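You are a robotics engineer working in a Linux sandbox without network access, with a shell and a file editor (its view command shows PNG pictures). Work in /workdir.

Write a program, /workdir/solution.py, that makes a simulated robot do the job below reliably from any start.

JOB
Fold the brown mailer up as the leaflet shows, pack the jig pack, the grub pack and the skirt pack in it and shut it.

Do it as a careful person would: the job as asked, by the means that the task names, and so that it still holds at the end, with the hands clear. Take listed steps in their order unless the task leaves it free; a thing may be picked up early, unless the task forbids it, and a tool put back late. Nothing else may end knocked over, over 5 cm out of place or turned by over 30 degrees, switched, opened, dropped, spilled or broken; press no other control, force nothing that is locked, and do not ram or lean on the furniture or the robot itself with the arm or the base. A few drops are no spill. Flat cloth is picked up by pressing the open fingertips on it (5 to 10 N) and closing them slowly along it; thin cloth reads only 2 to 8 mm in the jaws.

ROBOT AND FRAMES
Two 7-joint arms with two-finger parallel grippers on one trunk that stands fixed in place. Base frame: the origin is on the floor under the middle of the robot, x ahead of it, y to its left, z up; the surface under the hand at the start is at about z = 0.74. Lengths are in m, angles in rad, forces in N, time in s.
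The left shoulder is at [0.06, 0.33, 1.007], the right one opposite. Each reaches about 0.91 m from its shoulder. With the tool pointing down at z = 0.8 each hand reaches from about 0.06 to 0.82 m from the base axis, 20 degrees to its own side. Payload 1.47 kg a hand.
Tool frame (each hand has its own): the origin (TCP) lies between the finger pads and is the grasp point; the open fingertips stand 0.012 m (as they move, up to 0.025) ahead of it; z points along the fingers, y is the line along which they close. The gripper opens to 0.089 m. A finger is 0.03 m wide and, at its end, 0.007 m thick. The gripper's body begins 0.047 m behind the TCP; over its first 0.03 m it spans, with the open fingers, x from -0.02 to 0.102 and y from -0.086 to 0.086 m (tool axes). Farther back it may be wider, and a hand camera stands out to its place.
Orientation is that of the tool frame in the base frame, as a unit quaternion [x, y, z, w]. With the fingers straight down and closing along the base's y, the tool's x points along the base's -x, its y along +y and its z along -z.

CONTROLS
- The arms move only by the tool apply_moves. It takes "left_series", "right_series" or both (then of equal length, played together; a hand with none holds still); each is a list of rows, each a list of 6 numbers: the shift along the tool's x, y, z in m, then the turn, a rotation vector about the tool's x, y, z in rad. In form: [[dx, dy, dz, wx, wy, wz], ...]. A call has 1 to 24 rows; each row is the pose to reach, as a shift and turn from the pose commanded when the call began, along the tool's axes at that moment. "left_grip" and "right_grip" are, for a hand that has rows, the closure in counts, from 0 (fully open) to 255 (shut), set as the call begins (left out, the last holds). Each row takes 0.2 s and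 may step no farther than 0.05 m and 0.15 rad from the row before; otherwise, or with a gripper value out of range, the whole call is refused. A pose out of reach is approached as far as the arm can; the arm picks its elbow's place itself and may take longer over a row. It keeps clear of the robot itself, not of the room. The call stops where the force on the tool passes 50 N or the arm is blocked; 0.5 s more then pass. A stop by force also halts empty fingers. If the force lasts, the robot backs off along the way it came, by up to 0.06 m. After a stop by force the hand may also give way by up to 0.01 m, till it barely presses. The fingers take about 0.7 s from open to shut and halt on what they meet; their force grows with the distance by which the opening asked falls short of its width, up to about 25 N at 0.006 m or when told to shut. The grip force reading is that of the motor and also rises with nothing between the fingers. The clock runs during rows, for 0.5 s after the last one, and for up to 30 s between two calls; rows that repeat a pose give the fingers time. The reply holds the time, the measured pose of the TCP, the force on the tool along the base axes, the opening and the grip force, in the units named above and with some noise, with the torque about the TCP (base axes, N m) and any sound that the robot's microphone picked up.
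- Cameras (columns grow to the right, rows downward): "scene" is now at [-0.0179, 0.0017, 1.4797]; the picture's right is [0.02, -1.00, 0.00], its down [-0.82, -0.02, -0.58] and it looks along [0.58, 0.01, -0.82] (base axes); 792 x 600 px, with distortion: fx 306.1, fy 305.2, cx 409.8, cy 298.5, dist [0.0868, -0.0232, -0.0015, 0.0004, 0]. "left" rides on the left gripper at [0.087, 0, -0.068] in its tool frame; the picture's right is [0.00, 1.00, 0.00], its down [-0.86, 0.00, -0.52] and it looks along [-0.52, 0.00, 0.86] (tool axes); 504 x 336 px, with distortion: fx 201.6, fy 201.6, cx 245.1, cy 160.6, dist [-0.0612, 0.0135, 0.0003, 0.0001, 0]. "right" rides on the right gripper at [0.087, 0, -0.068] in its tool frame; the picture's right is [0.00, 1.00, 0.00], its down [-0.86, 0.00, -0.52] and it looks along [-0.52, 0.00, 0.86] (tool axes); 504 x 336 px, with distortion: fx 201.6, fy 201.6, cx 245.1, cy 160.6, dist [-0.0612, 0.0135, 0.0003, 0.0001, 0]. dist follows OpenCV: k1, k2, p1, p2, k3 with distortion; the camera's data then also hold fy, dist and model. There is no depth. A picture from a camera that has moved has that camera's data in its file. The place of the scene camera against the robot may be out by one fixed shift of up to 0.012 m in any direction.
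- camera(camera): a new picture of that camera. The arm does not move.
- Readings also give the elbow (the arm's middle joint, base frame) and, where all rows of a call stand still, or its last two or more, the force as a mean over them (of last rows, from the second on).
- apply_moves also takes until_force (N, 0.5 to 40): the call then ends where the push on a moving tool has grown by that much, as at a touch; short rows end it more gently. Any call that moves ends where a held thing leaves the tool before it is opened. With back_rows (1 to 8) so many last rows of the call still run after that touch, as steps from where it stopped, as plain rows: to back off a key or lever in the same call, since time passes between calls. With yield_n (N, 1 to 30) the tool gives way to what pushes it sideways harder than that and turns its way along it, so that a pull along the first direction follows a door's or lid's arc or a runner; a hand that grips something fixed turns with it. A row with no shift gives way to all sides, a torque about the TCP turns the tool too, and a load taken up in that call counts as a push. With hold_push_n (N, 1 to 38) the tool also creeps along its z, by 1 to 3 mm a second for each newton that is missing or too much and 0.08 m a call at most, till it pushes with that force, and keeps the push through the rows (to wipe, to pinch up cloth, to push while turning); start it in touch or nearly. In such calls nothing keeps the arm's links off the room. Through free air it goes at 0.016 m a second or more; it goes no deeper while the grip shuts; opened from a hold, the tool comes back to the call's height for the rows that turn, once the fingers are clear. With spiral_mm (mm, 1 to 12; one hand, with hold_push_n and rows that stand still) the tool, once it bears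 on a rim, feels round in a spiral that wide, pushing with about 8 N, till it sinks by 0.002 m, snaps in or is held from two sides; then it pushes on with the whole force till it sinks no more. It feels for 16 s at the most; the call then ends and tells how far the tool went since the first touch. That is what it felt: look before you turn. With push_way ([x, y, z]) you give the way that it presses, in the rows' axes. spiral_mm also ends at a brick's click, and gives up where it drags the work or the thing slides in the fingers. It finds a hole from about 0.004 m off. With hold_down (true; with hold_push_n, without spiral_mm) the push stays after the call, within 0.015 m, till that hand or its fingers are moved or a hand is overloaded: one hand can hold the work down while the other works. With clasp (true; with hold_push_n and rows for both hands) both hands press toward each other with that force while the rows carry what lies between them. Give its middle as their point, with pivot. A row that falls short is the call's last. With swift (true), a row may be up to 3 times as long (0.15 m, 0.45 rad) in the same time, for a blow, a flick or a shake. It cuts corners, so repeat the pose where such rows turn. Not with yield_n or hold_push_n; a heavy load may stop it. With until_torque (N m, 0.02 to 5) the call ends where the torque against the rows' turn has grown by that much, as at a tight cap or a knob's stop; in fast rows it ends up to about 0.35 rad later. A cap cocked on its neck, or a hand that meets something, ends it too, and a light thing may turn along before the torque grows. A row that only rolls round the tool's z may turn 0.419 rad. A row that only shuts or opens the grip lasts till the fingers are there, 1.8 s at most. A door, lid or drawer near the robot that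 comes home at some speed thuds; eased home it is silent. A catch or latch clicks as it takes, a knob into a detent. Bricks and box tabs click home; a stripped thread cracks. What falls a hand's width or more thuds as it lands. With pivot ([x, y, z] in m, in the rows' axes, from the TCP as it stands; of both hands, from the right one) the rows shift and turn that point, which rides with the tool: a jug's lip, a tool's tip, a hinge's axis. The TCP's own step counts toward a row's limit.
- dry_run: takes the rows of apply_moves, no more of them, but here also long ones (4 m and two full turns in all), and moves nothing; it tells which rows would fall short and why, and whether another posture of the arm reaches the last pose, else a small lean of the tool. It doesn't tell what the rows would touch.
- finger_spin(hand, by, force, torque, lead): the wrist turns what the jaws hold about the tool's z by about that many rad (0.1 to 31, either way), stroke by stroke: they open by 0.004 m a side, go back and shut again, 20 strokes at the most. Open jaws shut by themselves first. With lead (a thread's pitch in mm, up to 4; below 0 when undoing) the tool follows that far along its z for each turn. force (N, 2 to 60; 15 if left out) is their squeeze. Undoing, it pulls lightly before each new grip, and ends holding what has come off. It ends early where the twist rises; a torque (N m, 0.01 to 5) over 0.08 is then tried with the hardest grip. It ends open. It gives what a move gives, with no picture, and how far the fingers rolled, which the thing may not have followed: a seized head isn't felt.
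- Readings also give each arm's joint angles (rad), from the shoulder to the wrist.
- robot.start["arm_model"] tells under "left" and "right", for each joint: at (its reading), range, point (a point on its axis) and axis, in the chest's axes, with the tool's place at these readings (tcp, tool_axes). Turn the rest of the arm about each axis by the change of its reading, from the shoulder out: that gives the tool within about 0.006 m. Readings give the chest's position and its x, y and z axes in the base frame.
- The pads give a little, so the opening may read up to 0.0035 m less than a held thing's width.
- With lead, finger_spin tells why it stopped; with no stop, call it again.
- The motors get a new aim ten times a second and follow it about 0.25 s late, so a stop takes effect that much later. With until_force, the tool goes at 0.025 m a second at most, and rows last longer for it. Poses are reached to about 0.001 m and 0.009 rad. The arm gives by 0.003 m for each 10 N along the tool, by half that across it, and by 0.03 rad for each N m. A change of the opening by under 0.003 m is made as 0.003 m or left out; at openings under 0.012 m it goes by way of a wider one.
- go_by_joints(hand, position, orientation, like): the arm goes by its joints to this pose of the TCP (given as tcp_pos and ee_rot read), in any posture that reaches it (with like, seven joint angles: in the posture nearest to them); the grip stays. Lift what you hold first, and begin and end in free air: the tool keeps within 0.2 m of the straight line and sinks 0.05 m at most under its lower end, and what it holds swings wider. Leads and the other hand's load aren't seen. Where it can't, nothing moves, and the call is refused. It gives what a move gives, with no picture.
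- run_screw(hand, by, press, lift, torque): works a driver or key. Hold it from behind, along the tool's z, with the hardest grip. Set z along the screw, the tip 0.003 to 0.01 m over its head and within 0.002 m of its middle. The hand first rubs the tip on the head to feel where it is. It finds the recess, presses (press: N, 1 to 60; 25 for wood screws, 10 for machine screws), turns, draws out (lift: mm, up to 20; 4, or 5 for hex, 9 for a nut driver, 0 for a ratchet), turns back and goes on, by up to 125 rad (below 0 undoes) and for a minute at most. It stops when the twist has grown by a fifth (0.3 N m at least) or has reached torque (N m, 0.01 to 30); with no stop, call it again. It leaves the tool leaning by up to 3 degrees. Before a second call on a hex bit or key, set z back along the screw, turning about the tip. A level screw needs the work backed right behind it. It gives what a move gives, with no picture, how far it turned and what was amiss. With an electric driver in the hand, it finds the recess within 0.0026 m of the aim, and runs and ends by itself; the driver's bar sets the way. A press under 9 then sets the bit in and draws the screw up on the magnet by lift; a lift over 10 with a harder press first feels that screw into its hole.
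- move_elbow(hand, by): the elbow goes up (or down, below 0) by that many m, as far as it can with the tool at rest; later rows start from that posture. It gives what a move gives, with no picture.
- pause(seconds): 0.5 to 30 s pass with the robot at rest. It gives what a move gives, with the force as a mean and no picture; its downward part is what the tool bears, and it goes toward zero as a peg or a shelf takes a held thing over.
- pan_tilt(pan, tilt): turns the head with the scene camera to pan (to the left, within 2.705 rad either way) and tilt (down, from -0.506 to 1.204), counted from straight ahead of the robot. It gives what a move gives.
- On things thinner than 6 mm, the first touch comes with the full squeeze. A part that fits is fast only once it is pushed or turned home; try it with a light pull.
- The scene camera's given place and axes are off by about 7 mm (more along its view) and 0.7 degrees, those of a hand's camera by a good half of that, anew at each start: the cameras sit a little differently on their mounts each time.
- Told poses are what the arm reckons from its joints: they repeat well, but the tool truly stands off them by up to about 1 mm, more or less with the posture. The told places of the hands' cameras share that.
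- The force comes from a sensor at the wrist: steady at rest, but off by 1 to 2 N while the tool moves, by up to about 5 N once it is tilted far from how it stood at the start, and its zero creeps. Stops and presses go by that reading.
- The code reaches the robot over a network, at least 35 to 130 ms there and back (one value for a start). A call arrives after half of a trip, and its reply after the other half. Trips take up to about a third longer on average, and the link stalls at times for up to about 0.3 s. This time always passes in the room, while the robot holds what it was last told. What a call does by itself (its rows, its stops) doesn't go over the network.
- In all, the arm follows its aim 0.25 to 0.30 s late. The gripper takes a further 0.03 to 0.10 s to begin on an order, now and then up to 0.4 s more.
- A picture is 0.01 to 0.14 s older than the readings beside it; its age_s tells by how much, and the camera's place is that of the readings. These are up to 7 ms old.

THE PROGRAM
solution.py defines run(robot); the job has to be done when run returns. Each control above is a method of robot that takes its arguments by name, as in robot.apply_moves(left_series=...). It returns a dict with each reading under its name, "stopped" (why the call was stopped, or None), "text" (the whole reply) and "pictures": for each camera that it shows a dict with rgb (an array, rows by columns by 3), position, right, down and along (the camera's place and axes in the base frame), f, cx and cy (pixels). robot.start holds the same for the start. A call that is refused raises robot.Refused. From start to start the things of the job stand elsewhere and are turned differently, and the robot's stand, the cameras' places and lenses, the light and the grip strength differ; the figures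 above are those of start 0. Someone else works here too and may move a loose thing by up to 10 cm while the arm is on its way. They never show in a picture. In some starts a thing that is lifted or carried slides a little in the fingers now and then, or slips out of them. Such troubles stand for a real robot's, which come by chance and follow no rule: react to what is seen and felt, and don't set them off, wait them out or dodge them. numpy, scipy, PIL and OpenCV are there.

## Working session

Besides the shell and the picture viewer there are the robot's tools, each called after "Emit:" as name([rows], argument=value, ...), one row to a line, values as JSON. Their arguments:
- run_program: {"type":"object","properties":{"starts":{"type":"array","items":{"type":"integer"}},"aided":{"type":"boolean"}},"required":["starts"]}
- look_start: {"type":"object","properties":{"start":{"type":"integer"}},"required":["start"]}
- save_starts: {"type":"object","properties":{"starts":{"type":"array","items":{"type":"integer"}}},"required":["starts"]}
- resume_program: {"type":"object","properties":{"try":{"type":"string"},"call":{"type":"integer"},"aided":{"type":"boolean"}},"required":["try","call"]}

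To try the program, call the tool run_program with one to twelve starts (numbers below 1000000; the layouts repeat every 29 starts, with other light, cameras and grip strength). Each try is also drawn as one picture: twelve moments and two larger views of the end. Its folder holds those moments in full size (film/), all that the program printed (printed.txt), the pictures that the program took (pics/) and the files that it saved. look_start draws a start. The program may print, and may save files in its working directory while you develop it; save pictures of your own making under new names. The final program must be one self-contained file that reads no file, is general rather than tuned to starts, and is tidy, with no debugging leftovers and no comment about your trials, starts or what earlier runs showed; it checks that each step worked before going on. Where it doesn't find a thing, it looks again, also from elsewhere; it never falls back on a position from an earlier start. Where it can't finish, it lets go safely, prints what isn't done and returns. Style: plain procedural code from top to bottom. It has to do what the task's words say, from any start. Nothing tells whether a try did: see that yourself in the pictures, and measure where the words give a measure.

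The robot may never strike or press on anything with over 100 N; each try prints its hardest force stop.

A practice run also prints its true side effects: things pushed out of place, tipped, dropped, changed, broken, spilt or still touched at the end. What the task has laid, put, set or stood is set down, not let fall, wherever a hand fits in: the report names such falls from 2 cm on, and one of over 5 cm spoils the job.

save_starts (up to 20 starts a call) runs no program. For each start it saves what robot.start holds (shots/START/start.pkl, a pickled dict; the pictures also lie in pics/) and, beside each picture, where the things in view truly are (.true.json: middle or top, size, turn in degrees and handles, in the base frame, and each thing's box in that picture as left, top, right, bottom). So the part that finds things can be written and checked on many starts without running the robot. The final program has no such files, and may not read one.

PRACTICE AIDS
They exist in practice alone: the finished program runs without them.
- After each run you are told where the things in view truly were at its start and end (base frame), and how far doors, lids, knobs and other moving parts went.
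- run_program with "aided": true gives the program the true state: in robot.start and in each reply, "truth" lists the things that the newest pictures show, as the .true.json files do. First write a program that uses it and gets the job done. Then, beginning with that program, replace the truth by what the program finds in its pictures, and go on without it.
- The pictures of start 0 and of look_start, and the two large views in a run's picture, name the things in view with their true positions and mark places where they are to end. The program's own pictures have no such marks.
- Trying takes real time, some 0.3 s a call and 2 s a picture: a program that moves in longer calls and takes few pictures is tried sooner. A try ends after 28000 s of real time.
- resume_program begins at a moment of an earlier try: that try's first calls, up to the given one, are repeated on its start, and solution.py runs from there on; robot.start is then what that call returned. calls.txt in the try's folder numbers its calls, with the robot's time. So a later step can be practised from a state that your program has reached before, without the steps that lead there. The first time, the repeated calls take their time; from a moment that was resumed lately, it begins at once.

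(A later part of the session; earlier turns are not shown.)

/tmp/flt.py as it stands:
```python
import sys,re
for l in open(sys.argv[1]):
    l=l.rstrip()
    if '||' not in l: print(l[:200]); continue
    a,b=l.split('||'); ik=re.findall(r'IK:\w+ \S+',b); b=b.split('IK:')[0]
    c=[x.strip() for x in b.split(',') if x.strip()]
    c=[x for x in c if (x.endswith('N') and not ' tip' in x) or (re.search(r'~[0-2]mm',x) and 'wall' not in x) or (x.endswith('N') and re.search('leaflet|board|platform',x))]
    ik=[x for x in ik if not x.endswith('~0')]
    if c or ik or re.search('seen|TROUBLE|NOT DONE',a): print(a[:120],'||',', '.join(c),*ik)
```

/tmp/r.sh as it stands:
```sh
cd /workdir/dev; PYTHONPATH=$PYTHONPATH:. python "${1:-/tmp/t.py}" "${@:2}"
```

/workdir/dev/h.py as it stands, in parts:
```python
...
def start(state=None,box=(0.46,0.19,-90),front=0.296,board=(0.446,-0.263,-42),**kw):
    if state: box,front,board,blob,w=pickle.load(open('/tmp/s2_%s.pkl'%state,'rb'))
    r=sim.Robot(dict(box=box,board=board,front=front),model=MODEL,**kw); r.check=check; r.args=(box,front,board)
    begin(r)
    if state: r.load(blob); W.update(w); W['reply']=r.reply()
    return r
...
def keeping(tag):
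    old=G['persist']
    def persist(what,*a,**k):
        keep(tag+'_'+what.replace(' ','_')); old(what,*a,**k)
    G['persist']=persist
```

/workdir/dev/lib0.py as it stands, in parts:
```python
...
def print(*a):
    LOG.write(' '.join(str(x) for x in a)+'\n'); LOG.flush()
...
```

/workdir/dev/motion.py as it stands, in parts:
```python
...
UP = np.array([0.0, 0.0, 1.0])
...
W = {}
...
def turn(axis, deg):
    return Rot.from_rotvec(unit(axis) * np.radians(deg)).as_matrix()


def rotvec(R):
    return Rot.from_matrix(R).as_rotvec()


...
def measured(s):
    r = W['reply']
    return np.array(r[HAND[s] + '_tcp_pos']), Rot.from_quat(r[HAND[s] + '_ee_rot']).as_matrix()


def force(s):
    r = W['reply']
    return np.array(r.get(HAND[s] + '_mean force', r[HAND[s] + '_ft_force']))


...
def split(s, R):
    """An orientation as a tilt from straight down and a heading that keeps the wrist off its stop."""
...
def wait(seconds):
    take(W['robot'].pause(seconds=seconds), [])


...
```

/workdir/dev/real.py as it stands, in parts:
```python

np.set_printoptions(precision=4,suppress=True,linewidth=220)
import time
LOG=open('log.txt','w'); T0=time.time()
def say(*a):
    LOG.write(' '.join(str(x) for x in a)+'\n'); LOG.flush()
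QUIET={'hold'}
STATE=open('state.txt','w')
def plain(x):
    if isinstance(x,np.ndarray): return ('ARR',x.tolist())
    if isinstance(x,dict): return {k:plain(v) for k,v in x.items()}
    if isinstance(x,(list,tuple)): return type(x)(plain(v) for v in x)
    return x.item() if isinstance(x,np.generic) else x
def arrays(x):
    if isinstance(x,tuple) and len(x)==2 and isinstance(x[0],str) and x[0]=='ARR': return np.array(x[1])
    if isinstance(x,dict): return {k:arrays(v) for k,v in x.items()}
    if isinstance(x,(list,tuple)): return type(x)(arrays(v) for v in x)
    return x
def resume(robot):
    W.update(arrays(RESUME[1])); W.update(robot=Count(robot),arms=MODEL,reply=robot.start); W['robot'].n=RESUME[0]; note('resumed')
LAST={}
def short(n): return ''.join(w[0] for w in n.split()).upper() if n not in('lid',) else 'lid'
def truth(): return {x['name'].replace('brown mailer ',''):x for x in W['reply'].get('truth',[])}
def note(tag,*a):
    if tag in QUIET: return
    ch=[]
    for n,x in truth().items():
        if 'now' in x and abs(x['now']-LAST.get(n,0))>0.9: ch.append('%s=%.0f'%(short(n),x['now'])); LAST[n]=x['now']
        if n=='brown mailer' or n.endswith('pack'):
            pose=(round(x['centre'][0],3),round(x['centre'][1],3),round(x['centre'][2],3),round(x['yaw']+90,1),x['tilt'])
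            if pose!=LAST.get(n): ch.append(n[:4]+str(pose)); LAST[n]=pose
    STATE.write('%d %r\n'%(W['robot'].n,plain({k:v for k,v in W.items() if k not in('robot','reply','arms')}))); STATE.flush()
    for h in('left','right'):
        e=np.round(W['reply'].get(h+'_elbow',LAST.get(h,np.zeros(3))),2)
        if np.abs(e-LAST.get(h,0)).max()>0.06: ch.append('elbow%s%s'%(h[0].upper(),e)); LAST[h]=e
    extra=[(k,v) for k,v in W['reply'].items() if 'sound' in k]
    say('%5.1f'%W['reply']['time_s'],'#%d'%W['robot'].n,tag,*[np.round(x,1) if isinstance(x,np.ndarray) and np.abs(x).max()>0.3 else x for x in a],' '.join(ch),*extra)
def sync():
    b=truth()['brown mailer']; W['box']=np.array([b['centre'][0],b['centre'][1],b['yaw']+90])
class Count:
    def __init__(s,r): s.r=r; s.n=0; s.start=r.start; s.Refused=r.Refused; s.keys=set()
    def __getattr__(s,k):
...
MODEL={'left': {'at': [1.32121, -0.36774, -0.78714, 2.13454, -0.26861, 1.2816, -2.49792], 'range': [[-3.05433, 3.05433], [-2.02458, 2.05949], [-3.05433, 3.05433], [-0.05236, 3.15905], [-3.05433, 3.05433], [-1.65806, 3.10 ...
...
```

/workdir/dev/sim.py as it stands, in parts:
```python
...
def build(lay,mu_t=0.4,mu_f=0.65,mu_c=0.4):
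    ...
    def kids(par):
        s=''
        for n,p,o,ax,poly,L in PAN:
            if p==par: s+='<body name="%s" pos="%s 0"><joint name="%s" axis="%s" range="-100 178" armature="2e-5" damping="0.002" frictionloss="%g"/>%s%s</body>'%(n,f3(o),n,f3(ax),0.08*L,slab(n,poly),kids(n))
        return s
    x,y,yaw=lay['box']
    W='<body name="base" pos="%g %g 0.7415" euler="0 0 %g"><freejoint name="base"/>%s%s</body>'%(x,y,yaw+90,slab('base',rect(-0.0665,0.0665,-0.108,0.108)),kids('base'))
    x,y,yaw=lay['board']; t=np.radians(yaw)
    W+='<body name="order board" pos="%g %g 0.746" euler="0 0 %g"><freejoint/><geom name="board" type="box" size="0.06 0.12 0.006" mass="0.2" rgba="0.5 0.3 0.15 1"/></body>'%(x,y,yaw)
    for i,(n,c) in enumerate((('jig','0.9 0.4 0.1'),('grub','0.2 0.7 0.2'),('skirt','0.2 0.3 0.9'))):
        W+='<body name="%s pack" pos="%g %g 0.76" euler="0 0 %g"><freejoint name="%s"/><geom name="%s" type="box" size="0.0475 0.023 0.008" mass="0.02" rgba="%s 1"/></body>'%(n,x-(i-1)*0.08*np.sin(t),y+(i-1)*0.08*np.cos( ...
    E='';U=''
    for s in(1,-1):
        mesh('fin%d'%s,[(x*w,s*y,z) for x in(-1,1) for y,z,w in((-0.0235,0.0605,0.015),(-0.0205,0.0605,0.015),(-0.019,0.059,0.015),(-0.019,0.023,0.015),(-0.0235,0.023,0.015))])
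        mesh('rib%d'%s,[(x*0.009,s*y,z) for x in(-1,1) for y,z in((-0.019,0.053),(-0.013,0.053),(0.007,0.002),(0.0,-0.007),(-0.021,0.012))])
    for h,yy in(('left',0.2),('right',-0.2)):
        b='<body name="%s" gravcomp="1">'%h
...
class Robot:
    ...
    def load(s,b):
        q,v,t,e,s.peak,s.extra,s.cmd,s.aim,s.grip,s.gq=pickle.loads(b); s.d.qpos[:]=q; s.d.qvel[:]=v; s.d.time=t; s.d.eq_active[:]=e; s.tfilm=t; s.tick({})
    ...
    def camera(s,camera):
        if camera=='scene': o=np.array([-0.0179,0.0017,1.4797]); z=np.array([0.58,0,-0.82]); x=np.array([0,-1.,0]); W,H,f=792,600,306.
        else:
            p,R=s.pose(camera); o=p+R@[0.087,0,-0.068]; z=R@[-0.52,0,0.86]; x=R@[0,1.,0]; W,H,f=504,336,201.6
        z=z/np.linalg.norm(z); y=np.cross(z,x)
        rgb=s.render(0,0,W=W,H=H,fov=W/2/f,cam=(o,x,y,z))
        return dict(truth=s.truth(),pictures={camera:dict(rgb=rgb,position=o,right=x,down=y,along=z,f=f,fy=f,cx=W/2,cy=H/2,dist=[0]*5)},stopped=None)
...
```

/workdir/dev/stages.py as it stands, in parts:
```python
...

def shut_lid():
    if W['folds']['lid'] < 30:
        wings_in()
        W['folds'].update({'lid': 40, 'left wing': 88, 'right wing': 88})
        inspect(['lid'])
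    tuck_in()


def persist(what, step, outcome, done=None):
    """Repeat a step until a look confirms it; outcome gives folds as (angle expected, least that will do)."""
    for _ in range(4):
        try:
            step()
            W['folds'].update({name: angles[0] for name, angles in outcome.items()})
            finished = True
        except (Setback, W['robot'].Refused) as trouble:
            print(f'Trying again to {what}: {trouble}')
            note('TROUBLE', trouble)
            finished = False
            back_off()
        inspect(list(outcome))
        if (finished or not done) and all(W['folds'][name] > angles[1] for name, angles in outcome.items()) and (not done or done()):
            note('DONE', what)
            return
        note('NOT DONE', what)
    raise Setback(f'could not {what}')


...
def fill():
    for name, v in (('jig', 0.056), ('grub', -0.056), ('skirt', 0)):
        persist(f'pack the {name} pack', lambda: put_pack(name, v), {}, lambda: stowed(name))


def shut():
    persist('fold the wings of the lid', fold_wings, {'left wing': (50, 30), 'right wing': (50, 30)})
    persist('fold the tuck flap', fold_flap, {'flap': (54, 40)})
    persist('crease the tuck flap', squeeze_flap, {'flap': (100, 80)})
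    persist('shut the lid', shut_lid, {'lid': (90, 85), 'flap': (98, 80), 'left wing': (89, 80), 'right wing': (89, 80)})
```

```bash
cd /workdir/dev; sed -i 's/rgba="0.5 0.3 0.15 1"/rgba="0.5 0.4 0.3 1"/' sim.py
cat > /tmp/t.py <<'E'
from h import *
k=sys.argv[1]
r=start(k+'_pack_the_jig_pack'); keeping(k)
fill(); shut()
E
(timeout 560 /tmp/r.sh /tmp/t.py 0 > /tmp/o0b.txt 2>&1 &) ; V=1 timeout 560 /tmp/r.sh /tmp/t.py 15 > /tmp/o15.txt 2>&1; sleep 2; python /tmp/flt.py /tmp/o0b.txt | tail -40; echo; cut -c1-200 /tmp/o15.txt | tail -100
```

```text
713.8 shut 82 [ 0.3 -0.   0.4]   || lid|R box 1N
715.0 shut 88 [ 0.7 -0.2  0.8]   || lid|R box 2N
716.2 shut 92 [ 0.7 -0.2  0.9]   || lid|R box 2N
717.4 shut 95 [ 0.7 -0.2  0.9]   || lid|R box 1N
718.6 shut 98 [ 0.7 -0.2  0.9]   || lid|R box 1N
720.8 shut   || lid|R box 1N
729.5 fit 666 528 0.002   ||  IK:left j4
729.5 seen [1.4, 0.1, 0.1] FW 90/85 LLW 105/51 LWT 83/94 LIW 97/85 RLW 86/77   || 
729.5 NOT DONE shut the lid   || 
745.0 lid 20 [ 0.5 -0.   0.5] [ 0.4 -0.1  0.4]   || L link|lid ~2mm, L lid wing|L link ~0mm
747.2 lid 38 [0.5 0.2 0.6] [ 0.5 -0.2  0.6]   || L link|lid ~2mm, L lid wing|L link 1N, L rib|lid 2N
749.8 lid 58.0 [0.4 0.4 0.6] [ 0.3 -0.3  0.6]   || L rib|lid 2N, L body|L lid wing 2N, L lid wing|L link ~1mm IK:right j5
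753.0 wings inside   || L rib|lid 0N, L body|L lid wing 1N
763.1 seen [1.9, -0.3, -0.0] FW 90/85 LLW 89/51 LWT 83/94 LIW 97/85 RLW 88/69   || 
769.8 tuck (46, 82) [0. 0. 0.] [ 0.02 -0.01  0.03]   || L camera|tuck flap ~2mm IK:left j4 IK:left j4!
772.2 tuck (53, 118) [-0.4 -1.1  9.1] [ 0.3  0.  -0. ]   || L camera|lid ~1mm, L camera|tuck flap 9N IK:left j2 IK:left j2! IK:left j4! IK:left reach
773.6 tuck (62, 116) [-1.1 -1.1 16. ] [ 1.3 -0.7  2.6]   || L camera|tuck flap 15N, L camera|lid ~0mm IK:left j2! IK:left j4! IK:left reach
775.0 tuck (71, 107) [-1.7 -0.2 18.3] [0. 0. 0.]   || L camera|tuck flap 30N, L camera|lid ~0mm IK:left j2! IK:left j4! IK:left reach
776.2 tuck (76, 102) [-2.1  1.9 18.4] [0. 0. 0.]   || L camera|tuck flap 31N, L camera|lid ~0mm IK:left j2! IK:left j4! IK:left reach
777.6 guide away   || L camera|tuck flap 30N, L camera|lid ~0mm IK:left j2! IK:left j4 IK:left j4! IK:left j6 IK:left j6!
794.5 fit 0 0 0.0   ||  IK:left j4
Traceback (most recent call last):
  File "stages", line 36, in inspect
  File "vision", line 240, in look
Setback: the mailer could not be made out

During handling of the above exception, another exception occurred:

Traceback (most recent call last):
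  File "/tmp/t.py", line 4, in <module>
    fill(); shut()
            ~~~~^^
  File "stages", line 694, in shut
  File "/workdir/dev/h.py", line 61, in persist
    keep(tag+'_'+what.replace(' ','_')); old(what,*a,**k)
                                         ~~~^^^^^^^^^^^^^
  File "stages", line 655, in persist
  File "stages", line 40, in inspect
  File "vision", line 240, in look
Setback: the mailer could not be made out

594.1 DONE fold the tuck flap  || 
599.2 unmoved [0. 0. 0.]  || 
603.2 flap down [-0.8  0.1  2.7] TF=124 || L tip|tuck flap 3N
604.6 flap squeezed 145 [ 0.1 -0.   3.8] 0.0303 lid=5 TF=141 || L tip|tuck flap 4N, L tip|lid 4N
606.0 flap squeezed 160 [-0.2  0.   3.6] 0.0199 BW=89 lid=1 TF=157 || L tip|lid 6N, L tip|tuck flap 5N, L link|lid ~6mm, L link|tuck flap ~7mm
607.4 flap squeezed 172 [-0.7  0.   3.1] 0.011 TF=169 gru(0.001, -0.057, 0.011, -3, 0) (0.413, 0.153, -2.4, 0.0) || L tip|lid 6N, L tip|tuck flap 4N, L link|lid ~6mm, L link|tuck flap ~6mm
610.6 flap flat [-0.1  0.  -0.9] 0.0039 TF=179 jig(0.003, 0.058, 0.012, -2, 1) gru(0.001, -0.057, 0.012, -3, 1) ski(-0.001, 0.002, 0.012, -3, 1) (0.415, 0.153, -2.4, 0.9) || L tip|lid 7N, L tip|tuck f
614.0 flap free TF=103 jig(0.003, 0.058, 0.011, -2, 0) gru(0.001, -0.057, 0.011, -3, 0) ski(-0.001, 0.002, 0.011, -3, 0) (0.419, 0.153, -2.4, 0.0) || L tip|lid 1N, L tip|tuck flap 1N, L link|lid ~6mm,
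624.5 fit 785 542 0.001  || 
624.5 seen [0.2, 0.9, -0.8] FW 90/85 LWT 83/94 LIW 97/85 RWT 83/76 RIW 97/103  || 
624.5 DONE crease the tuck flap  || 
628.8 unmoved [0. 0. 0.]  || 
631.2 clasp -0.003 [0.1 2.8 0.6] [-0.4 -2.6  0.6] BW=86 LLW=89 RLW=89 (0.419, 0.153, -2.3, 0.0) || R lid wing|R tip 3N, L lid wing|L tip 3N
632.4 clasp -0.005570418895906096 [0.8 5.1 2.3] [-0.7 -3.2  0.3] RLW=91 || L lid wing|L tip 7N, R lid wing|R tip 6N
633.6 clasp -0.007773117845870827 [-0.6 11.   0.3] [  0.6 -11.    1. ]  || L lid wing|L tip 10N, R lid wing|R tip 11N
636.4 lid 20 [-1.8  9.8  3.6] [  1.3 -11.5   3.7] BW=92 lid=10 gru(0.001, -0.057, 0.011, -2, 0) (0.419, 0.153, -2.1, 0.0) || L lid wing|L tip 10N, R lid wing|R tip 12N
638.6 lid 38 [ 1.3 10.1  4.6] [ -1.8 -11.3   1.4] lid=28 jig(0.002, 0.058, 0.011, -2, 0) || L lid wing|L tip 10N, R lid wing|R tip 12N
641.2 lid 58.0 [-0.3  9.9  3. ] [-0.8 -9.8  0. ] lid=48 jig(0.003, 0.058, 0.011, -2, 0) (0.42, 0.154, -2.2, 0.0) || L lid wing|L tip 11N, R lid wing|R tip 12N
644.0 wings inside lid=27 LLW=86 RLW=86 gru(0.001, -0.057, 0.011, -3, 0) (0.417, 0.154, -2.3, 0.0) || L lid wing|L tip 11N, R lid wing|R tip 11N
653.9 fit 768 613 0.002 lid=15 LLW=52 RLW=79 RWT=80 RIW=100 || 
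653.9 seen [0.1, -0.2, -0.1] FW 90/85 LLW 90/52 LWT 83/94 LIW 97/85 RLW 88/79  || 
657.6 unmoved [0. 0. 0.]  || 
660.8 tuck (46, 82) [0. 0. 0.] [ 0.8 -0.2  1. ] jig(0.008, 0.058, 0.011, -7, 0) gru(-0.003, -0.058, 0.011, -8, 0) ski(0.0, 0.002, 0.011, -8, 0) (0.397, 0.157, -7.6, 0.0) || lid|R tip 5N, lid|R box ~4m
663.2 tuck (53, 118) [0. 0. 0.] [ 0.8 -0.2  1. ] jig(0.01, 0.057, 0.011, -8, 0) gru(-0.005, -0.058, 0.011, -9, 0) ski(0.0, 0.002, 0.011, -10, 0) (0.392, 0.158, -8.9, 0.0) || lid|R tip 2N, lid|R box ~1
664.6 tuck (62, 116) [0. 0. 0.] [ 0.9 -0.2  1.1] lid=17 LLW=50 jig(0.011, 0.057, 0.011, -10, 0) gru(-0.006, -0.058, 0.011, -10, 0) ski(0.0, 0.002, 0.011, -11, 0) (0.387, 0.159, -10.4, 0.0) || lid|R ti
666.0 tuck (71, 107) [-0.05  0.03  0.08] [ 0.8 -0.2  1.1] RWT=82 RIW=97 jig(0.013, 0.057, 0.011, -12, 0) gru(-0.007, -0.058, 0.011, -12, 0) ski(0.001, 0.001, 0.011, -13, 0) (0.382, 0.159, -12.4, 0.0) 
667.2 tuck (76, 102) [1.3 0.2 3.9] [ 0.9 -0.3  1.2] TF=111 jig(0.014, 0.057, 0.012, -13, 1) gru(-0.008, -0.058, 0.012, -13, 1) ski(0.0, 0.001, 0.012, -14, 1) (0.381, 0.158, -13.1, 1.0) || lid|R box 2N
668.6 guide away TF=103 RWT=80 RIW=100 jig(0.013, 0.057, 0.011, -9, 0) gru(-0.003, -0.059, 0.011, -8, 0) ski(0.002, 0.001, 0.011, -10, 0) (0.363, 0.166, -8.7, 0.0) || front wall|L tip 4N, lid|R box 1N
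669.8 shut 82 [ 0.22 -0.04  0.26]  || lid|R box 1N, R box|tuck flap ~7mm
671.0 shut 88 [ 0.6 -0.2  0.8] jig(0.013, 0.057, 0.011, -10, 0) gru(-0.003, -0.059, 0.011, -9, 0) (0.361, 0.166, -9.4, 0.0) || lid|R box 2N, R box|tuck flap ~8mm
672.2 shut 92 [ 0.7 -0.2  0.9] jig(0.014, 0.057, 0.011, -10, 0) ski(0.002, 0.001, 0.011, -11, 0) (0.36, 0.166, -9.9, 0.0) || lid|R box 2N
673.4 shut 95 [ 0.7 -0.2  0.9] gru(-0.004, -0.059, 0.011, -10, 0) (0.359, 0.166, -10.0, 0.0) || lid|R box 1N
674.6 shut 98 [ 0.7 -0.2  0.9] (0.359, 0.166, -10.2, 0.0) || lid|R box 1N
676.8 shut jig(0.014, 0.057, 0.011, -11, 0) (0.359, 0.166, -10.4, 0.0) || lid|R box 1N
685.5 fit 640 515 0.0  ||  IK:left j4
685.5 seen [0.6, 0.5, 0.1] FW 90/85 LLW 104/51 LWT 83/94 LIW 97/85 RLW 86/78  || 
685.5 NOT DONE shut the lid  || 
690.0 unmoved [0. 0. 0.] BW=89 || 
692.4 clasp -0.003 [0. 0. 0.] [0. 0. 0.]  || 
693.6 clasp -0.00625 [0. 0. 0.] [0. 0. 0.]  || 
694.8 clasp -0.009500000000000001 [0.13 0.02 0.02] [0. 0. 0.]  || L tip|lid 0N
696.0 clasp -0.01274463608304811 [0.28 0.07 0.06] [0. 0. 0.] RLW=77 || L tip|lid 0N
697.2 clasp -0.01597977182803485 [0.3 0.1 0.1] [ 0.09 -0.07  0.02] (0.359, 0.166, -10.3, 0.0) || L tip|lid 1N, lid|R tip 0N
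701.2 lid 20 [ 0.5 -0.1  0.6] [ 0.5 -0.1  0.6] RWT=84 RIW=96 (0.328, 0.171, -10.3, 0.0) || L tip|lid 1N, lid|R tip 1N
703.4 lid 38 [0.5 0.  0.6] [ 0.5 -0.2  0.6] jig(0.015, 0.057, 0.011, -11, 0) gru(-0.003, -0.06, 0.011, -10, 0) (0.298, 0.176, -10.4, 0.0) || L tip|lid 2N, lid|R tip 2N
706.0 lid 58.0 [0.6 0.5 0.8] [ 0.6 -0.8  1. ] LLW=54 jig(0.016, 0.058, 0.011, -11, 0) gru(-0.001, -0.061, 0.011, -10, 0) ski(0.004, 0.0, 0.011, -11, 0) (0.268, 0.183, -10.2, 0.0) || L tip|lid 3N, lid|
709.2 wings inside lid=15 LLW=51 RLW=74 RWT=80 RIW=99 || lid|R rib 1N, L body|L lid wing 0N, L lid wing|L rib 1N IK:right j5
719.3 fit 432 365 0.004 RLW=70 || 
719.3 seen [2.2, -0.2, -0.2] FW 90/85 TF 99/103 LLW 90/51 LWT 83/94 LIW 97/85 RLW 88/70  || 
723.0 unmoved [0. 0. 0.] RWT=82 RIW=98 || 
726.4 tuck (46, 82) [0. 0. 0.] [ 0.4 -0.2  0.5] jig(0.022, 0.056, 0.014, -18, 6) gru(-0.007, -0.062, 0.011, -16, 6) ski(0.004, -0.001, 0.012, -18, 6) (0.252, 0.185, -16.7, 5.9) || lid|R tip 4N, R box|
728.8 tuck (53, 118) [-1.   0.7  3.6] [ 4.1 -0.3  2. ] lid=18 TF=113 RWT=89 RIW=90 (0.251, 0.186, -17.2, 5.9) || lid|R tip 5N, L camera|lid ~1mm, L camera|tuck flap 4N, lid|R box ~6mm, R box|tuck flap
730.2 tuck (62, 116) [-1.1  1.2  3. ] [ 9.1 -0.8 11.3] TF=119 LLW=46 RLW=65 RWT=94 RIW=86 (0.25, 0.186, -17.2, 5.9) || lid|R tip 11N, L camera|tuck flap 4N, L camera|lid ~2mm, L camera|L lid wing ~7mm
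731.6 tuck (71, 107) [0.3 0.6 3.4] [12.5 -1.3 19.8] TF=122 LLW=41 RLW=57 jig(0.022, 0.055, 0.014, -18, 6) (0.25, 0.186, -17.2, 6.0) || lid|R tip 15N, L camera|tuck flap 3N, L camera|lid ~4mm, L camera
732.8 tuck (76, 102) [ 2.7 -0.2  7.9] [14.6 -2.  23.2] BW=92 TF=127 jig(0.022, 0.056, 0.014, -18, 6) gru(-0.007, -0.062, 0.01, -16, 6) (0.25, 0.186, -17.0, 6.5) || front wall|L tip 8N, lid|R tip 16N, 
734.2 guide away TF=103 LLW=45 jig(0.02, 0.056, 0.014, -16, 7) gru(-0.005, -0.062, 0.01, -14, 7) ski(0.003, -0.001, 0.012, -16, 7) (0.248, 0.188, -15.4, 7.1) || front wall|L tip 7N, lid|R tip 16N, L c
735.4 shut 82 [17.3 -0.8 25.2] jig(0.02, 0.057, 0.014, -16, 7) ski(0.003, -0.001, 0.011, -16, 7) (0.248, 0.188, -15.3, 7.2) || lid|R tip 15N, lid|R box ~4mm
736.6 shut 88 [20.4 -1.8 30. ] lid=16 LLW=48 RLW=55 (0.247, 0.188, -15.2, 7.3) || lid|R tip 18N, lid|R box 0N, R box|tuck flap ~6mm
737.8 shut 92 [21.9 -2.2 32.5] jig(0.019, 0.057, 0.014, -16, 7) (0.247, 0.188, -15.0, 7.4) || lid|R box 1N, lid|R tip 19N, R box|tuck flap ~7mm
739.0 shut 95 [19.6 -0.2 17.9] jig(0.016, 0.058, 0.013, -13, 9) gru(-0.003, -0.062, 0.01, -11, 9) ski(0.003, -0.0, 0.011, -13, 9) (0.243, 0.192, -12.3, 8.7) || lid|R box 2N, lid|R tip 20N, R box|tuck 
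740.2 shut 98 [19.2 -0.5 18. ] gru(-0.002, -0.062, 0.01, -11, 9) (0.243, 0.192, -12.0, 9.0) || back wall|R tip 11N, lid|R box 2N
742.4 shut lid=13 LLW=51 RWT=88 RIW=92 jig(0.013, 0.058, 0.014, -12, 16) gru(-0.004, -0.062, 0.01, -10, 16) ski(0.001, -0.0, 0.011, -12, 16) (0.244, 0.193, -11.2, 16.0) || back wall|R tip 11N, lid|R b
751.3 fit 349 209 0.01 (0.244, 0.193, -11.2, 15.9) ||  IK:left j4
751.3 seen [-10.2, -0.6, 2.2] lid 29/14 TF 25/102 LLW 82/51 LWT 83/94 LIW 97/85 RIW 97/93  || 
751.3 NOT DONE shut the lid  || 
755.6 unmoved [0. 0. 0.] BW=90 RLW=52 jig(0.012, 0.058, 0.014, -12, 16) ||  IK:right j4
758.0 clasp -0.003 [0. 0. 0.] [0. 0. 0.] RLW=49 || 
759.2 clasp -0.00625 [0. 0. 0.] [0. 0. 0.]  || 
760.4 clasp -0.009500000000000001 [0. 0. 0.] [0. 0. 0.] lid=15 (0.244, 0.193, -11.1, 15.8) || 
761.6 clasp -0.012750000000000001 [0. 0. 0.] [0. 0. 0.]  || 
762.8 clasp -0.016 [0. 0. 0.] [0. 0. 0.]  || 
766.8 lid 20 [0.2 0.  0.5] [0. 0. 0.] RLW=46 jig(0.009, 0.059, 0.013, -10, 18) gru(-0.002, -0.062, 0.01, -8, 18) ski(0.0, 0.0, 0.01, -10, 18) (0.242, 0.193, -9.2, 18.5) || L tip|lid 1N IK:right j5
769.0 lid 38 [ 0.1 -0.   0.8] [1.2 0.1 7.4] FW=88 lid=23 LLW=44 LWT=96 LIW=83 RLW=36 RWT=93 RIW=86 jig(-0.015, 0.059, 0.003, -6, 26) gru(-0.025, -0.064, -0.002, -6, 26) ski(-0.02, -0.0, 0.0, -7, 26) (
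771.6 lid 58.0 [-1.7 -0.2  7.6] [-0.4 -0.3  2.7] BW=92 lid=50 LLW=1 RLW=2 jig(-0.016, 0.059, 0.001, -6, 27) gru(-0.024, -0.064, -0.003, -5, 27) ski(-0.02, -0.0, -0.001, -6, 27) (0.24, 0.195, -5.1, 27.
774.6 wings inside FW=90 BW=90 lid=17 LLW=51 LWT=94 LIW=85 RLW=42 RWT=86 RIW=94 jig(-0.02, 0.058, -0.006, 0, 37) gru(-0.02, -0.066, -0.006, 0, 37) ski(-0.02, -0.002, -0.006, 0, 37) (0.24, 0.194, 0.0, 
784.7 fit 280 149 0.005 RLW=44 ||  IK:right j4 IK:right j5 IK:right j5! IK:right j6~0
790.4 fit 218 101 0.029  || 
Trying again to shut the lid: the mailer could not be made out
790.4 TROUBLE the mailer could not be made out  || 
802.7 fit 280 150 0.006 BW=88 RLW=46 || 
808.4 fit 214 104 0.03 jig(-0.02, 0.058, -0.006, 0, 36) gru(-0.02, -0.066, -0.006, 0, 36) ski(-0.02, -0.002, -0.006, 0, 36) (0.24, 0.194, 0.0, 36.5) || 
Traceback (most recent call last):
  File "stages", line 36, in inspect
  File "vision", line 240, in look
Setback: the mailer could not be made out

During handling of the above exception, another exception occurred:

Traceback (most recent call last):
  File "/tmp/t.py", line 4, in <module>
    fill(); shut()
            ~~~~^^
  File "stages", line 694, in shut
  File "/workdir/dev/h.py", line 61, in persist
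    keep(tag+'_'+what.replace(' ','_')); old(what,*a,**k)
                                         ~~~^^^^^^^^^^^^^
  File "stages", line 655, in persist
  File "stages", line 40, in inspect
  File "vision", line 240, in look
Setback: the mailer could not be made out
```

```bash
cd /workdir; cut -c1-170 runs/045_start9/log.txt | tail -32; echo; cut -c1-170 runs/046_start9/log.txt | tail -32; ls runs/046_start9 runs/046_start9/pics | head -40
```

```text
456.1 #230 wings gripped 0.0027 0.0027 [0.1  0.14 0.06] [-1.  -0.1  0. ] brow(0.498, 0.148, 0.741, -1.0, 0) jig (0.508, 0.206, 0.751, 270.0, 0) grub(0.506, 0.09, 0.751, 2
460.7 #231 wings in [0.6 1.6 0.7] [-0.6 -1.   1.8] brow(0.498, 0.149, 0.742, -1.0, 0) jig (0.508, 0.208, 0.751, 269.0, 0) grub(0.506, 0.091, 0.751, 269.0, 0) skir(0.507, 
465.6 #234 wings brow(0.498, 0.148, 0.741, -1.0, 0) jig (0.508, 0.206, 0.751, 269.0, 0) grub(0.505, 0.09, 0.751, 269.0, 0) skir(0.507, 0.148, 0.751, 90.0, 0) RLW=50 LLW=5
474.3 #239 flap gripped 0.0027 [-0.   0.4  0. ] brow(0.498, 0.148, 0.742, -1.0, 0) grub(0.506, 0.09, 0.751, 270.0, 0) TF=-1 elbowL[0.17 0.34 1.28]
482.4 #241 flap in [-2.1  1.2  4.6] brow(0.529, 0.146, 0.741, -2.0, 0) jig (0.539, 0.204, 0.751, 268.0, 0) grub(0.535, 0.088, 0.751, 269.0, 0) skir(0.537, 0.146, 0.751, 8
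488.5 #244 flap brow(0.51, 0.147, 0.741, -1.0, 0) jig (0.519, 0.206, 0.751, 269.0, 0) grub(0.516, 0.089, 0.751, 269.0, 0) skir(0.518, 0.148, 0.751, 89.0, 0) TF=54 lid=2 e
493.2 #247 home 
499.9 #251 clasp -0.003 [-0.1  3.3  0.1] [-0.3 -4.5  0.1] brow(0.51, 0.147, 0.741, -2.0, 0) jig (0.519, 0.206, 0.751, 268.0, 0) LLW=88 RLW=84 elbowL[0.23 0.38 1.25] elbow
501.1 #252 clasp -0.005274755818077679 [-0.2  5.4  0.1] [-0.7 -6.2  1. ] brow(0.51, 0.147, 0.741, -1.0, 0) jig (0.519, 0.206, 0.751, 269.0, 0) LLW=90 RLW=88 lid=0
502.3 #253 clasp -0.007072766968127916 [ 0.   7.  -0.2] [-0.8 -7.8  1.2] LLW=91 RLW=89
503.5 #254 clasp -0.008468672979158693 [ 0.3  8.1 -0.4] [-1.1 -8.5  1.3] LLW=92
504.7 #255 clasp -0.009644597007407307 [ 0.4  9.2 -0.6] [-1.  -9.7  1.6] RLW=91
508.7 #257 lid 20 [ 1.4 11.6  2.6] [ -1.1 -11.7   5.9] brow(0.511, 0.147, 0.741, -1.0, 0) grub(0.517, 0.089, 0.751, 269.0, 0) LLW=93 RLW=93 lid=18
510.9 #258 lid 38 [ 0.1 12.2  2.2] [ -1.6 -12.4   5.4] jig (0.52, 0.206, 0.751, 269.0, 0)
513.5 #259 lid 58.0 [ 0.4 12.9 -0.3] [ -0.9 -12.6   4.6] brow(0.512, 0.147, 0.741, -1.0, 0) jig (0.521, 0.206, 0.751, 269.0, 0) grub(0.518, 0.089, 0.751, 269.0, 0) skir(0
516.7 #260 wings inside brow(0.505, 0.147, 0.741, -2.0, 0) jig (0.514, 0.205, 0.751, 268.0, 0) grub(0.51, 0.089, 0.751, 269.0, 0) skir(0.512, 0.147, 0.751, 89.0, 0) LLW=8
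517.8 #262 seen 
524.0 #264 tuck (46, 82) [-0.4 -0.5  1.7] [-0.5 -0.4  0.3] brow(0.502, 0.147, 0.741, -2.0, 0) jig (0.512, 0.206, 0.751, 268.0, 0) grub(0.507, 0.089, 0.751, 268.0, 0) skir
526.4 #265 tuck (53, 118) [-1.2  0.9  1.2] [-0.3 -0.2  1.2] brow(0.524, 0.142, 0.741, -8.0, 0) jig (0.536, 0.2, 0.751, 262.0, 0) grub(0.522, 0.082, 0.751, 263.0, 0) skir(
527.8 #266 tuck (62, 116) [-1.5  0.   0.1] [ 0.9 -0.1  2.4] brow(0.525, 0.141, 0.741, -8.0, 0) jig (0.538, 0.199, 0.751, 262.0, 0) grub(0.522, 0.081, 0.751, 263.0, 0) ski
529.2 #267 tuck (71, 107) [ 0.3  0.  -0.3] [-0.  -0.5  1.3] brow(0.524, 0.141, 0.741, -8.0, 0) jig (0.537, 0.199, 0.751, 262.0, 0) grub(0.521, 0.081, 0.751, 263.0, 0) ski
530.4 #268 tuck (76, 102) [ 0.4 -0.  -0.3] [ 0.3 -0.   2.2] brow(0.523, 0.141, 0.741, -8.0, 0) grub(0.521, 0.081, 0.751, 262.0, 0) skir(0.529, 0.14, 0.751, 82.0, 0) lid=7
531.9 #269 guide away elbowL[-0.11  0.3   1.25]
533.3 #270 shut 82 [ 0.1 -0.5  3. ] grub(0.52, 0.081, 0.751, 262.0, 0) lid=82
534.7 #271 shut 88 [-1.5 -1.1  6. ] lid=86 TF=52
535.9 #272 shut 92 [-3.2 -3.  11.1] brow(0.524, 0.141, 0.741, -9.0, 0) jig (0.537, 0.2, 0.751, 262.0, 0) grub(0.521, 0.081, 0.751, 262.0, 0) FW=91 TF=48 RWT=83
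537.1 #273 shut 95 [-4.8 -5.2 16.4] skir(0.529, 0.141, 0.751, 82.0, 0) lid=87 TF=44
538.3 #274 shut 98 [-5.9 -5.6 21.2] brow(0.525, 0.142, 0.741, -8.0, 0) jig (0.538, 0.201, 0.751, 262.0, 0) grub(0.522, 0.082, 0.751, 263.0, 0) skir(0.53, 0.142, 0.751, 82
540.5 #275 shut brow(0.523, 0.142, 0.741, -8.0, 0) jig (0.536, 0.2, 0.751, 262.0, 0) grub(0.521, 0.081, 0.751, 263.0, 0) skir(0.529, 0.141, 0.751, 83.0, 0) lid=69 TF=46
545.0 #278 home elbowL[0.   0.32 1.3 ] elbowR[ 0.05 -0.34  1.3 ]
548.7 #280 end 
real 351 s

503.4 #251 flap squeezed 160 [-0.4  0.1  5.4] 0.0195 TF=155
504.8 #252 flap squeezed 172 [-0.1 -0.2  5. ] 0.0105 TF=169
508.0 #253 flap flat [-0.5 -0.4  0.1] 0.0086 brow(0.51, 0.148, 0.742, -1.0, 1) jig (0.519, 0.207, 0.752, 269.0, 1) grub(0.516, 0.09, 0.752, 269.0, 1) skir(0.518, 0.149, 0
511.4 #255 flap free brow(0.51, 0.148, 0.741, -1.0, 0) jig (0.519, 0.206, 0.751, 269.0, 0) grub(0.516, 0.09, 0.751, 269.0, 0) skir(0.518, 0.148, 0.751, 89.0, 0) TF=100 li
516.6 #258 home elbowL[0.   0.32 1.3 ]
517.7 #260 look  
523.3 #262 clasp -0.003 [-0.3  3.6  0.3] [-0.8 -4.3  1.4] brow(0.51, 0.147, 0.741, -1.0, 0) grub(0.516, 0.089, 0.751, 269.0, 0) LLW=86 RLW=87 elbowL[0.23 0.38 1.24] elbow
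524.5 #263 clasp -0.00526171233418706 [-0.3  5.6  0.3] [-1.  -6.1  1.6] LLW=89 RLW=89 lid=1
525.7 #264 clasp -0.007054222489076443 [-0.7  7.2  0.4] [-1.  -7.6  1.7] LLW=90 RLW=90
526.9 #265 clasp -0.008463870080255332 [ 0.2  8.4 -0.2] [-1.5 -8.8  1.8] grub(0.517, 0.089, 0.751, 269.0, 0) skir(0.518, 0.148, 0.751, 90.0, 0) LLW=91 RLW=91
528.1 #266 clasp -0.009554239851206441 [-0.1  9.6 -0.2] [-1.  -9.2  1.9] brow(0.511, 0.147, 0.741, -1.0, 0) grub(0.517, 0.09, 0.751, 269.0, 0) skir(0.518, 0.148, 0.751, 8
532.1 #268 lid 20 [ 1.3 10.8  2.6] [ -0.9 -11.8   5.6] grub(0.517, 0.09, 0.751, 270.0, 0) skir(0.518, 0.148, 0.751, 90.0, 0) LLW=93 RLW=93 lid=18
534.3 #269 lid 38 [-0.5 11.5  2.8] [ -2.3 -12.6   6. ] grub(0.518, 0.09, 0.751, 270.0, 0) skir(0.519, 0.148, 0.751, 90.0, 0) lid=37
536.9 #270 lid 58.0 [ 0.6 12.   0. ] [ -0.9 -12.7   4.3] brow(0.512, 0.148, 0.741, -1.0, 0) jig (0.52, 0.206, 0.751, 269.0, 0) lid=58
540.1 #271 wings inside brow(0.505, 0.148, 0.741, -1.0, 0) jig (0.513, 0.206, 0.751, 269.0, 0) grub(0.51, 0.09, 0.751, 269.0, 0) skir(0.512, 0.148, 0.751, 89.0, 0) LLW=88
541.2 #273 look  
547.4 #275 tuck (46, 82) [ 0.2 -0.  -0.5] [ 0.4 -0.2  2.4] brow(0.501, 0.148, 0.741, -3.0, 0) jig (0.511, 0.206, 0.751, 267.0, 0) grub(0.505, 0.09, 0.751, 268.0, 0) skir(
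549.8 #276 tuck (53, 118) [-0.4  0.3 -0.2] [ 1.  -0.3  3.7] brow(0.499, 0.148, 0.741, -3.0, 0) jig (0.509, 0.207, 0.751, 267.0, 0) grub(0.503, 0.09, 0.751, 267.0, 0) skir
551.3 #277 tuck (62, 116) [-0.21 -0.13 -0.25] [ 2.1 -0.1  5.6] grub(0.502, 0.09, 0.751, 267.0, 0) TF=120 lid=50
552.7 #278 tuck (71, 107) [-0.   0.1 -0.4] [ 1.  -1.   8.4] TF=113 lid=59
553.9 #279 tuck (76, 102) [-0.04 -0.04 -0.26] [ 0.4 -1.2  7.3] TF=110 lid=65
555.3 #280 guide away TF=105 elbowL[-0.12  0.31  1.25]
556.5 #281 shut 82 [0.6 0.5 6.8] lid=74 TF=102 LLW=89
557.7 #282 shut 88 [0.3 0.2 6. ] lid=82 RLW=89 TF=99
558.9 #283 shut 92 [-0.9 -2.   6.9] lid=87
560.1 #284 shut 95 [-2.6 -3.3  9.7] 
561.3 #285 shut 98 [-3.9 -4.  12. ] grub(0.503, 0.09, 0.751, 267.0, 0) skir(0.506, 0.149, 0.751, 87.0, 0) lid=90
563.5 #286 shut 
568.1 #289 home elbowL[0.   0.32 1.3 ] elbowR[ 0.05 -0.33  1.3 ]
569.2 #291 look  
579.8 #292 end 
real 203 s
runs/046_start9:
calls.txt
film
film.png
log.txt
pics
printed.txt
solution.py
state.txt

runs/046_start9/pics:
310_scene.json
310_scene.png
323_scene.json
323_scene.png
341_scene.json
341_scene.png
```

```bash
cd /workdir/dev; cp real.py real_old.py; python - <<'E'
s=open('stages.py').read()
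a=s.index('def shut_lid():'); b=s.index('def persist(')
s=s[:a]+s[b:]
s=s.replace("""    persist('shut the lid', shut_lid,""","""    persist('put the wings inside', wings_in, {'lid': (40, 28), 'left wing': (88, 72), 'right wing': (88, 72)})
    persist('shut the lid', tuck_in,""")
open('stages.py','w').write(s)
old=open('real_old.py').read()
model=[l for l in old.split('\n') if l.startswith('MODEL=')][0]
open('real.py','w').write('''
np.set_printoptions(precision=4,suppress=True,linewidth=220)
import time
LOG=open('log.txt','w'); T0=time.time()
def say(*a):
    LOG.write(' '.join(str(x) for x in a)+'\\n'); LOG.flush()
QUIET={'hold'}
STATE=open('state.txt','w')
def plain(x):
    if isinstance(x,np.ndarray): return ('ARR',x.tolist())
    if isinstance(x,dict): return {k:plain(v) for k,v in x.items()}
    if isinstance(x,(list,tuple)): return type(x)(plain(v) for v in x)
    return x.item() if isinstance(x,np.generic) else x
def arrays(x):
    if isinstance(x,tuple) and len(x)==2 and isinstance(x[0],str) and x[0]=='ARR': return np.array(x[1])
    if isinstance(x,dict): return {k:arrays(v) for k,v in x.items()}
    if isinstance(x,(list,tuple)): return type(x)(arrays(v) for v in x)
    return x
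def resume(robot):
    W.update(arrays(RESUME[1])); W.update(robot=Count(robot),arms=MODEL,reply=robot.start,views=[]); W['robot'].n=RESUME[0]
    if 'left_tcp_pos' not in robot.start: wait(0.5)
    note('resumed')
LAST={}; TRUE={}; FRESH=set()
def short(n): return ''.join(w[0] for w in n.split()).upper() if n not in('lid',) else 'lid'
class Enough(Exception): pass
def note(tag,*a):
    if tag in QUIET: return
    ch=[]
    for n,x in TRUE.items():
        if 'now' in x and abs(x['now']-LAST.get(n,0))>0.9: ch.append('%s=%.0f'%(short(n),x['now'])); LAST[n]=x['now']
        if n=='brown mailer' or n.endswith('pack') or n=='order board':
            pose=(round(x['centre'][0],3),round(x['centre'][1],3),round(x['centre'][2],3),round(x['yaw']+90*(n=='brown mailer')),x['tilt'])
            if n.endswith('pack') and 'brown mailer' in TRUE:
                b=TRUE['brown mailer']; d=turn(UP,-b['yaw']-90)@(np.array(x['centre'])-[*b['centre'][:2],0.74])
                if abs(d[0])<0.08 and abs(d[1])<0.12:
                    pose=(*np.round(d,3).tolist(),round((x['yaw']-b['yaw'])%180-90),x['tilt'])
                    if n in LAST and np.all(np.abs(np.array(pose)-LAST[n])<(0.003,0.003,0.002,3,3)): continue
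            if pose!=LAST.get(n): ch.append(n[:3]+str(pose).replace(' ','')); LAST[n]=pose
    STATE.write('%d %r\\n'%(W['robot'].n,plain({k:v for k,v in W.items() if k not in('robot','reply','arms','views')}))); STATE.flush()
    for h in('left','right'):
        e=np.round(W['reply'].get(h+'_elbow',LAST.get(h,np.zeros(3))),2)
        if np.abs(e-LAST.get(h,0)).max()>0.12: ch.append('elbow%s%s'%(h[0].upper(),e)); LAST[h]=e
    say('%5.1f'%W['reply']['time_s'],'#%d'%W['robot'].n,tag,*[np.round(x,1) if isinstance(x,np.ndarray) and np.abs(x).max()>0.9 else np.round(x,4) if isinstance(x,float) else x for x in a],' '.join(ch))
    if tag=='NOT DONE':
        LAST['fails',a[0]]=LAST.get(('fails',a[0]),0)+1
        if LAST['fails',a[0]]>=TRIES: raise Enough
    if tag=='DONE' and (a[0]==UNTIL or W['reply']['time_s']>LIMIT): raise Enough
NAMES={'front':'front wall','back':'back wall','lid':'lid','flap':'tuck flap'}
for h_ in('left','right'): NAMES.update({h_+' front ear':h_+' front ear',h_+' back ear':h_+' back ear',h_+' wing':h_+' lid wing',h_+' wall':h_+' outer wall',h_+' top':h_+' wall top',h_+' inner':h_+' inner wall'})
def seen():
    if 'brown mailer' not in TRUE: return note('seen',W['box'].round(3).tolist(),' '.join('%s %.0f'%(short(v),W['folds'][k]) for k,v in NAMES.items() if abs(W['folds'][k])>6))
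    b=TRUE['brown mailer']; e=W['box']-[b['centre'][0],b['centre'][1],b['yaw']+90]
    note('seen',np.round(e*[1000,1000,1],1).tolist(),' '.join('%s %.0f/%.0f'%(short(v),W['folds'][k],TRUE[v]['now']) for k,v in NAMES.items() if v in FRESH and abs(W['folds'][k]-TRUE[v]['now'])>4))
class Count:
    def __init__(s,r): s.r=r; s.n=0; s.start=r.start; s.Refused=r.Refused; s.last=None
    def __getattr__(s,k):
        def f(**kw):
            s.n+=1
            try: r=getattr(s.r,k)(**kw)
            except s.Refused as e: s.n-=1; say('   REFUSED',k,str(e)[:300]); raise
            if k!='camera' or s.last!='camera': FRESH.clear()
            s.last=k
            for x in r.get('truth',[]): n=x['name'].replace('brown mailer ',''); TRUE[n]=x; FRESH.add(n)
            for key,v in r.items():
                if key.split('_',1)[-1] not in('tcp_pos','ee_rot','ft_force','ft_torque','width','grasp_force','joint angles','elbow','mean force') and key not in('taken','text','pictures','truth','time_s','chest position','chest axes','head pan, tilt') and v and 'joints allow' not in key and k!='dry_run': say('   NOTE #%d'%s.n,key,':',str(v)[:200])
            return r
        return f
def err(s):
    p,R=measured(s); p0,R0=W['aim'][s]
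    return 'err %s %.1f'%(np.round((p-p0)*1000,1),np.degrees(np.linalg.norm(rotvec(R@R0.T))))
def snap(*cams):
    for c in cams: W['robot'].camera(camera=c)
TRIES=2; UNTIL=None; LIMIT=1100
whole=run
def run(robot):
    try: main(robot)
    except Setback as e: note('SETBACK',e,force(1),force(-1))
    except Enough: pass
    say('real %.0f s'%(time.time()-T0))
'''+model+'\n')
E
cat > main.py <<'E'
def main(robot):
    whole(Count(robot))
E
cat > build.sh <<'E'
#!/bin/bash
# build.sh [run call]
cd /workdir/dev; (cat motion.py; echo; echo; cat vision.py; echo; echo; cat stages.py start.py real.py main.py
if [ -n "$1" ]; then echo "RESUME=($2,$(grep "^$2 " ../runs/$1/state.txt | tail -1 | cut -d' ' -f2-))"; fi) > ../solution.py; python -m py_compile ../solution.py
E
./build.sh; python - <<'E'
import pickle
s=pickle.load(open('/workdir/shots/1/start.pkl','rb')); print(list(s)); print({k:(v if k!='rgb' else v.shape) for k,v in s['pictures']['left'].items()})
E
grep -h "NOTE" ../runs/04*/log.txt | cut -c1-150 | sed 's/#[0-9]*//' | sort | uniq -c | sort -rn | head
```

```text
['stopped', 'text', 'time_s', 'left_tcp_pos', 'left_ee_rot', 'left_ft_force', 'left_ft_torque', 'left_width', 'left_grasp_force', 'left_joint angles', 'left_elbow', 'right_tcp_pos', 'right_ee_rot', 'right_ft_force', 'right_ft_torque', 'right_width', 'right_grasp_force', 'right_joint angles', 'right_elbow', 'chest position', 'chest axes', 'head pan, tilt', 'pictures', 'arm_model']
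{'position': array([0.3447, 0.1677, 1.089 ]), 'right': array([ 0.0034,  1.    , -0.002 ]), 'down': array([ 0.856 , -0.0019,  0.517 ]), 'along': array([ 0.517 , -0.0035, -0.856 ]), 'f': 201.6, 'cx': 245.1, 'cy': 160.6, 'fy': 201.6, 'dist': array([-0.0612,  0.0135,  0.0003,  0.0001,  0.    ]), 'model': 'radial', 'age_s': 0.085, 'rgb': (336, 504, 3)}
      4    NOTE  stopped in row 4 (right hand) : the held thing left the tool; the commanded pose is now the measured one
      4    NOTE  heard : click, click
      2    NOTE  stops so far : 1
      1    NOTE  the right forearm leant on something, up to 68 N : 
      1    NOTE  the right forearm leant on something, up to 55 N : 
      1    NOTE  the right forearm leant on something, up to 15 N : 
      1    NOTE  the right forearm leant on something, up to 14 N : 
      1    NOTE  stopped in row 8 (right hand) : the arm was blocked (forearm on something outside); the commanded pose is now the measured one
      1    NOTE  stopped in row 2 (right hand) : the arm was blocked (forearm on something outside); the commanded pose is now the measured one
      1    NOTE  right hand out of reach, approached as far as the arm can : row 9 (row 9: the arm is stretched; short by 0.015 m and 0.14 rad)
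```

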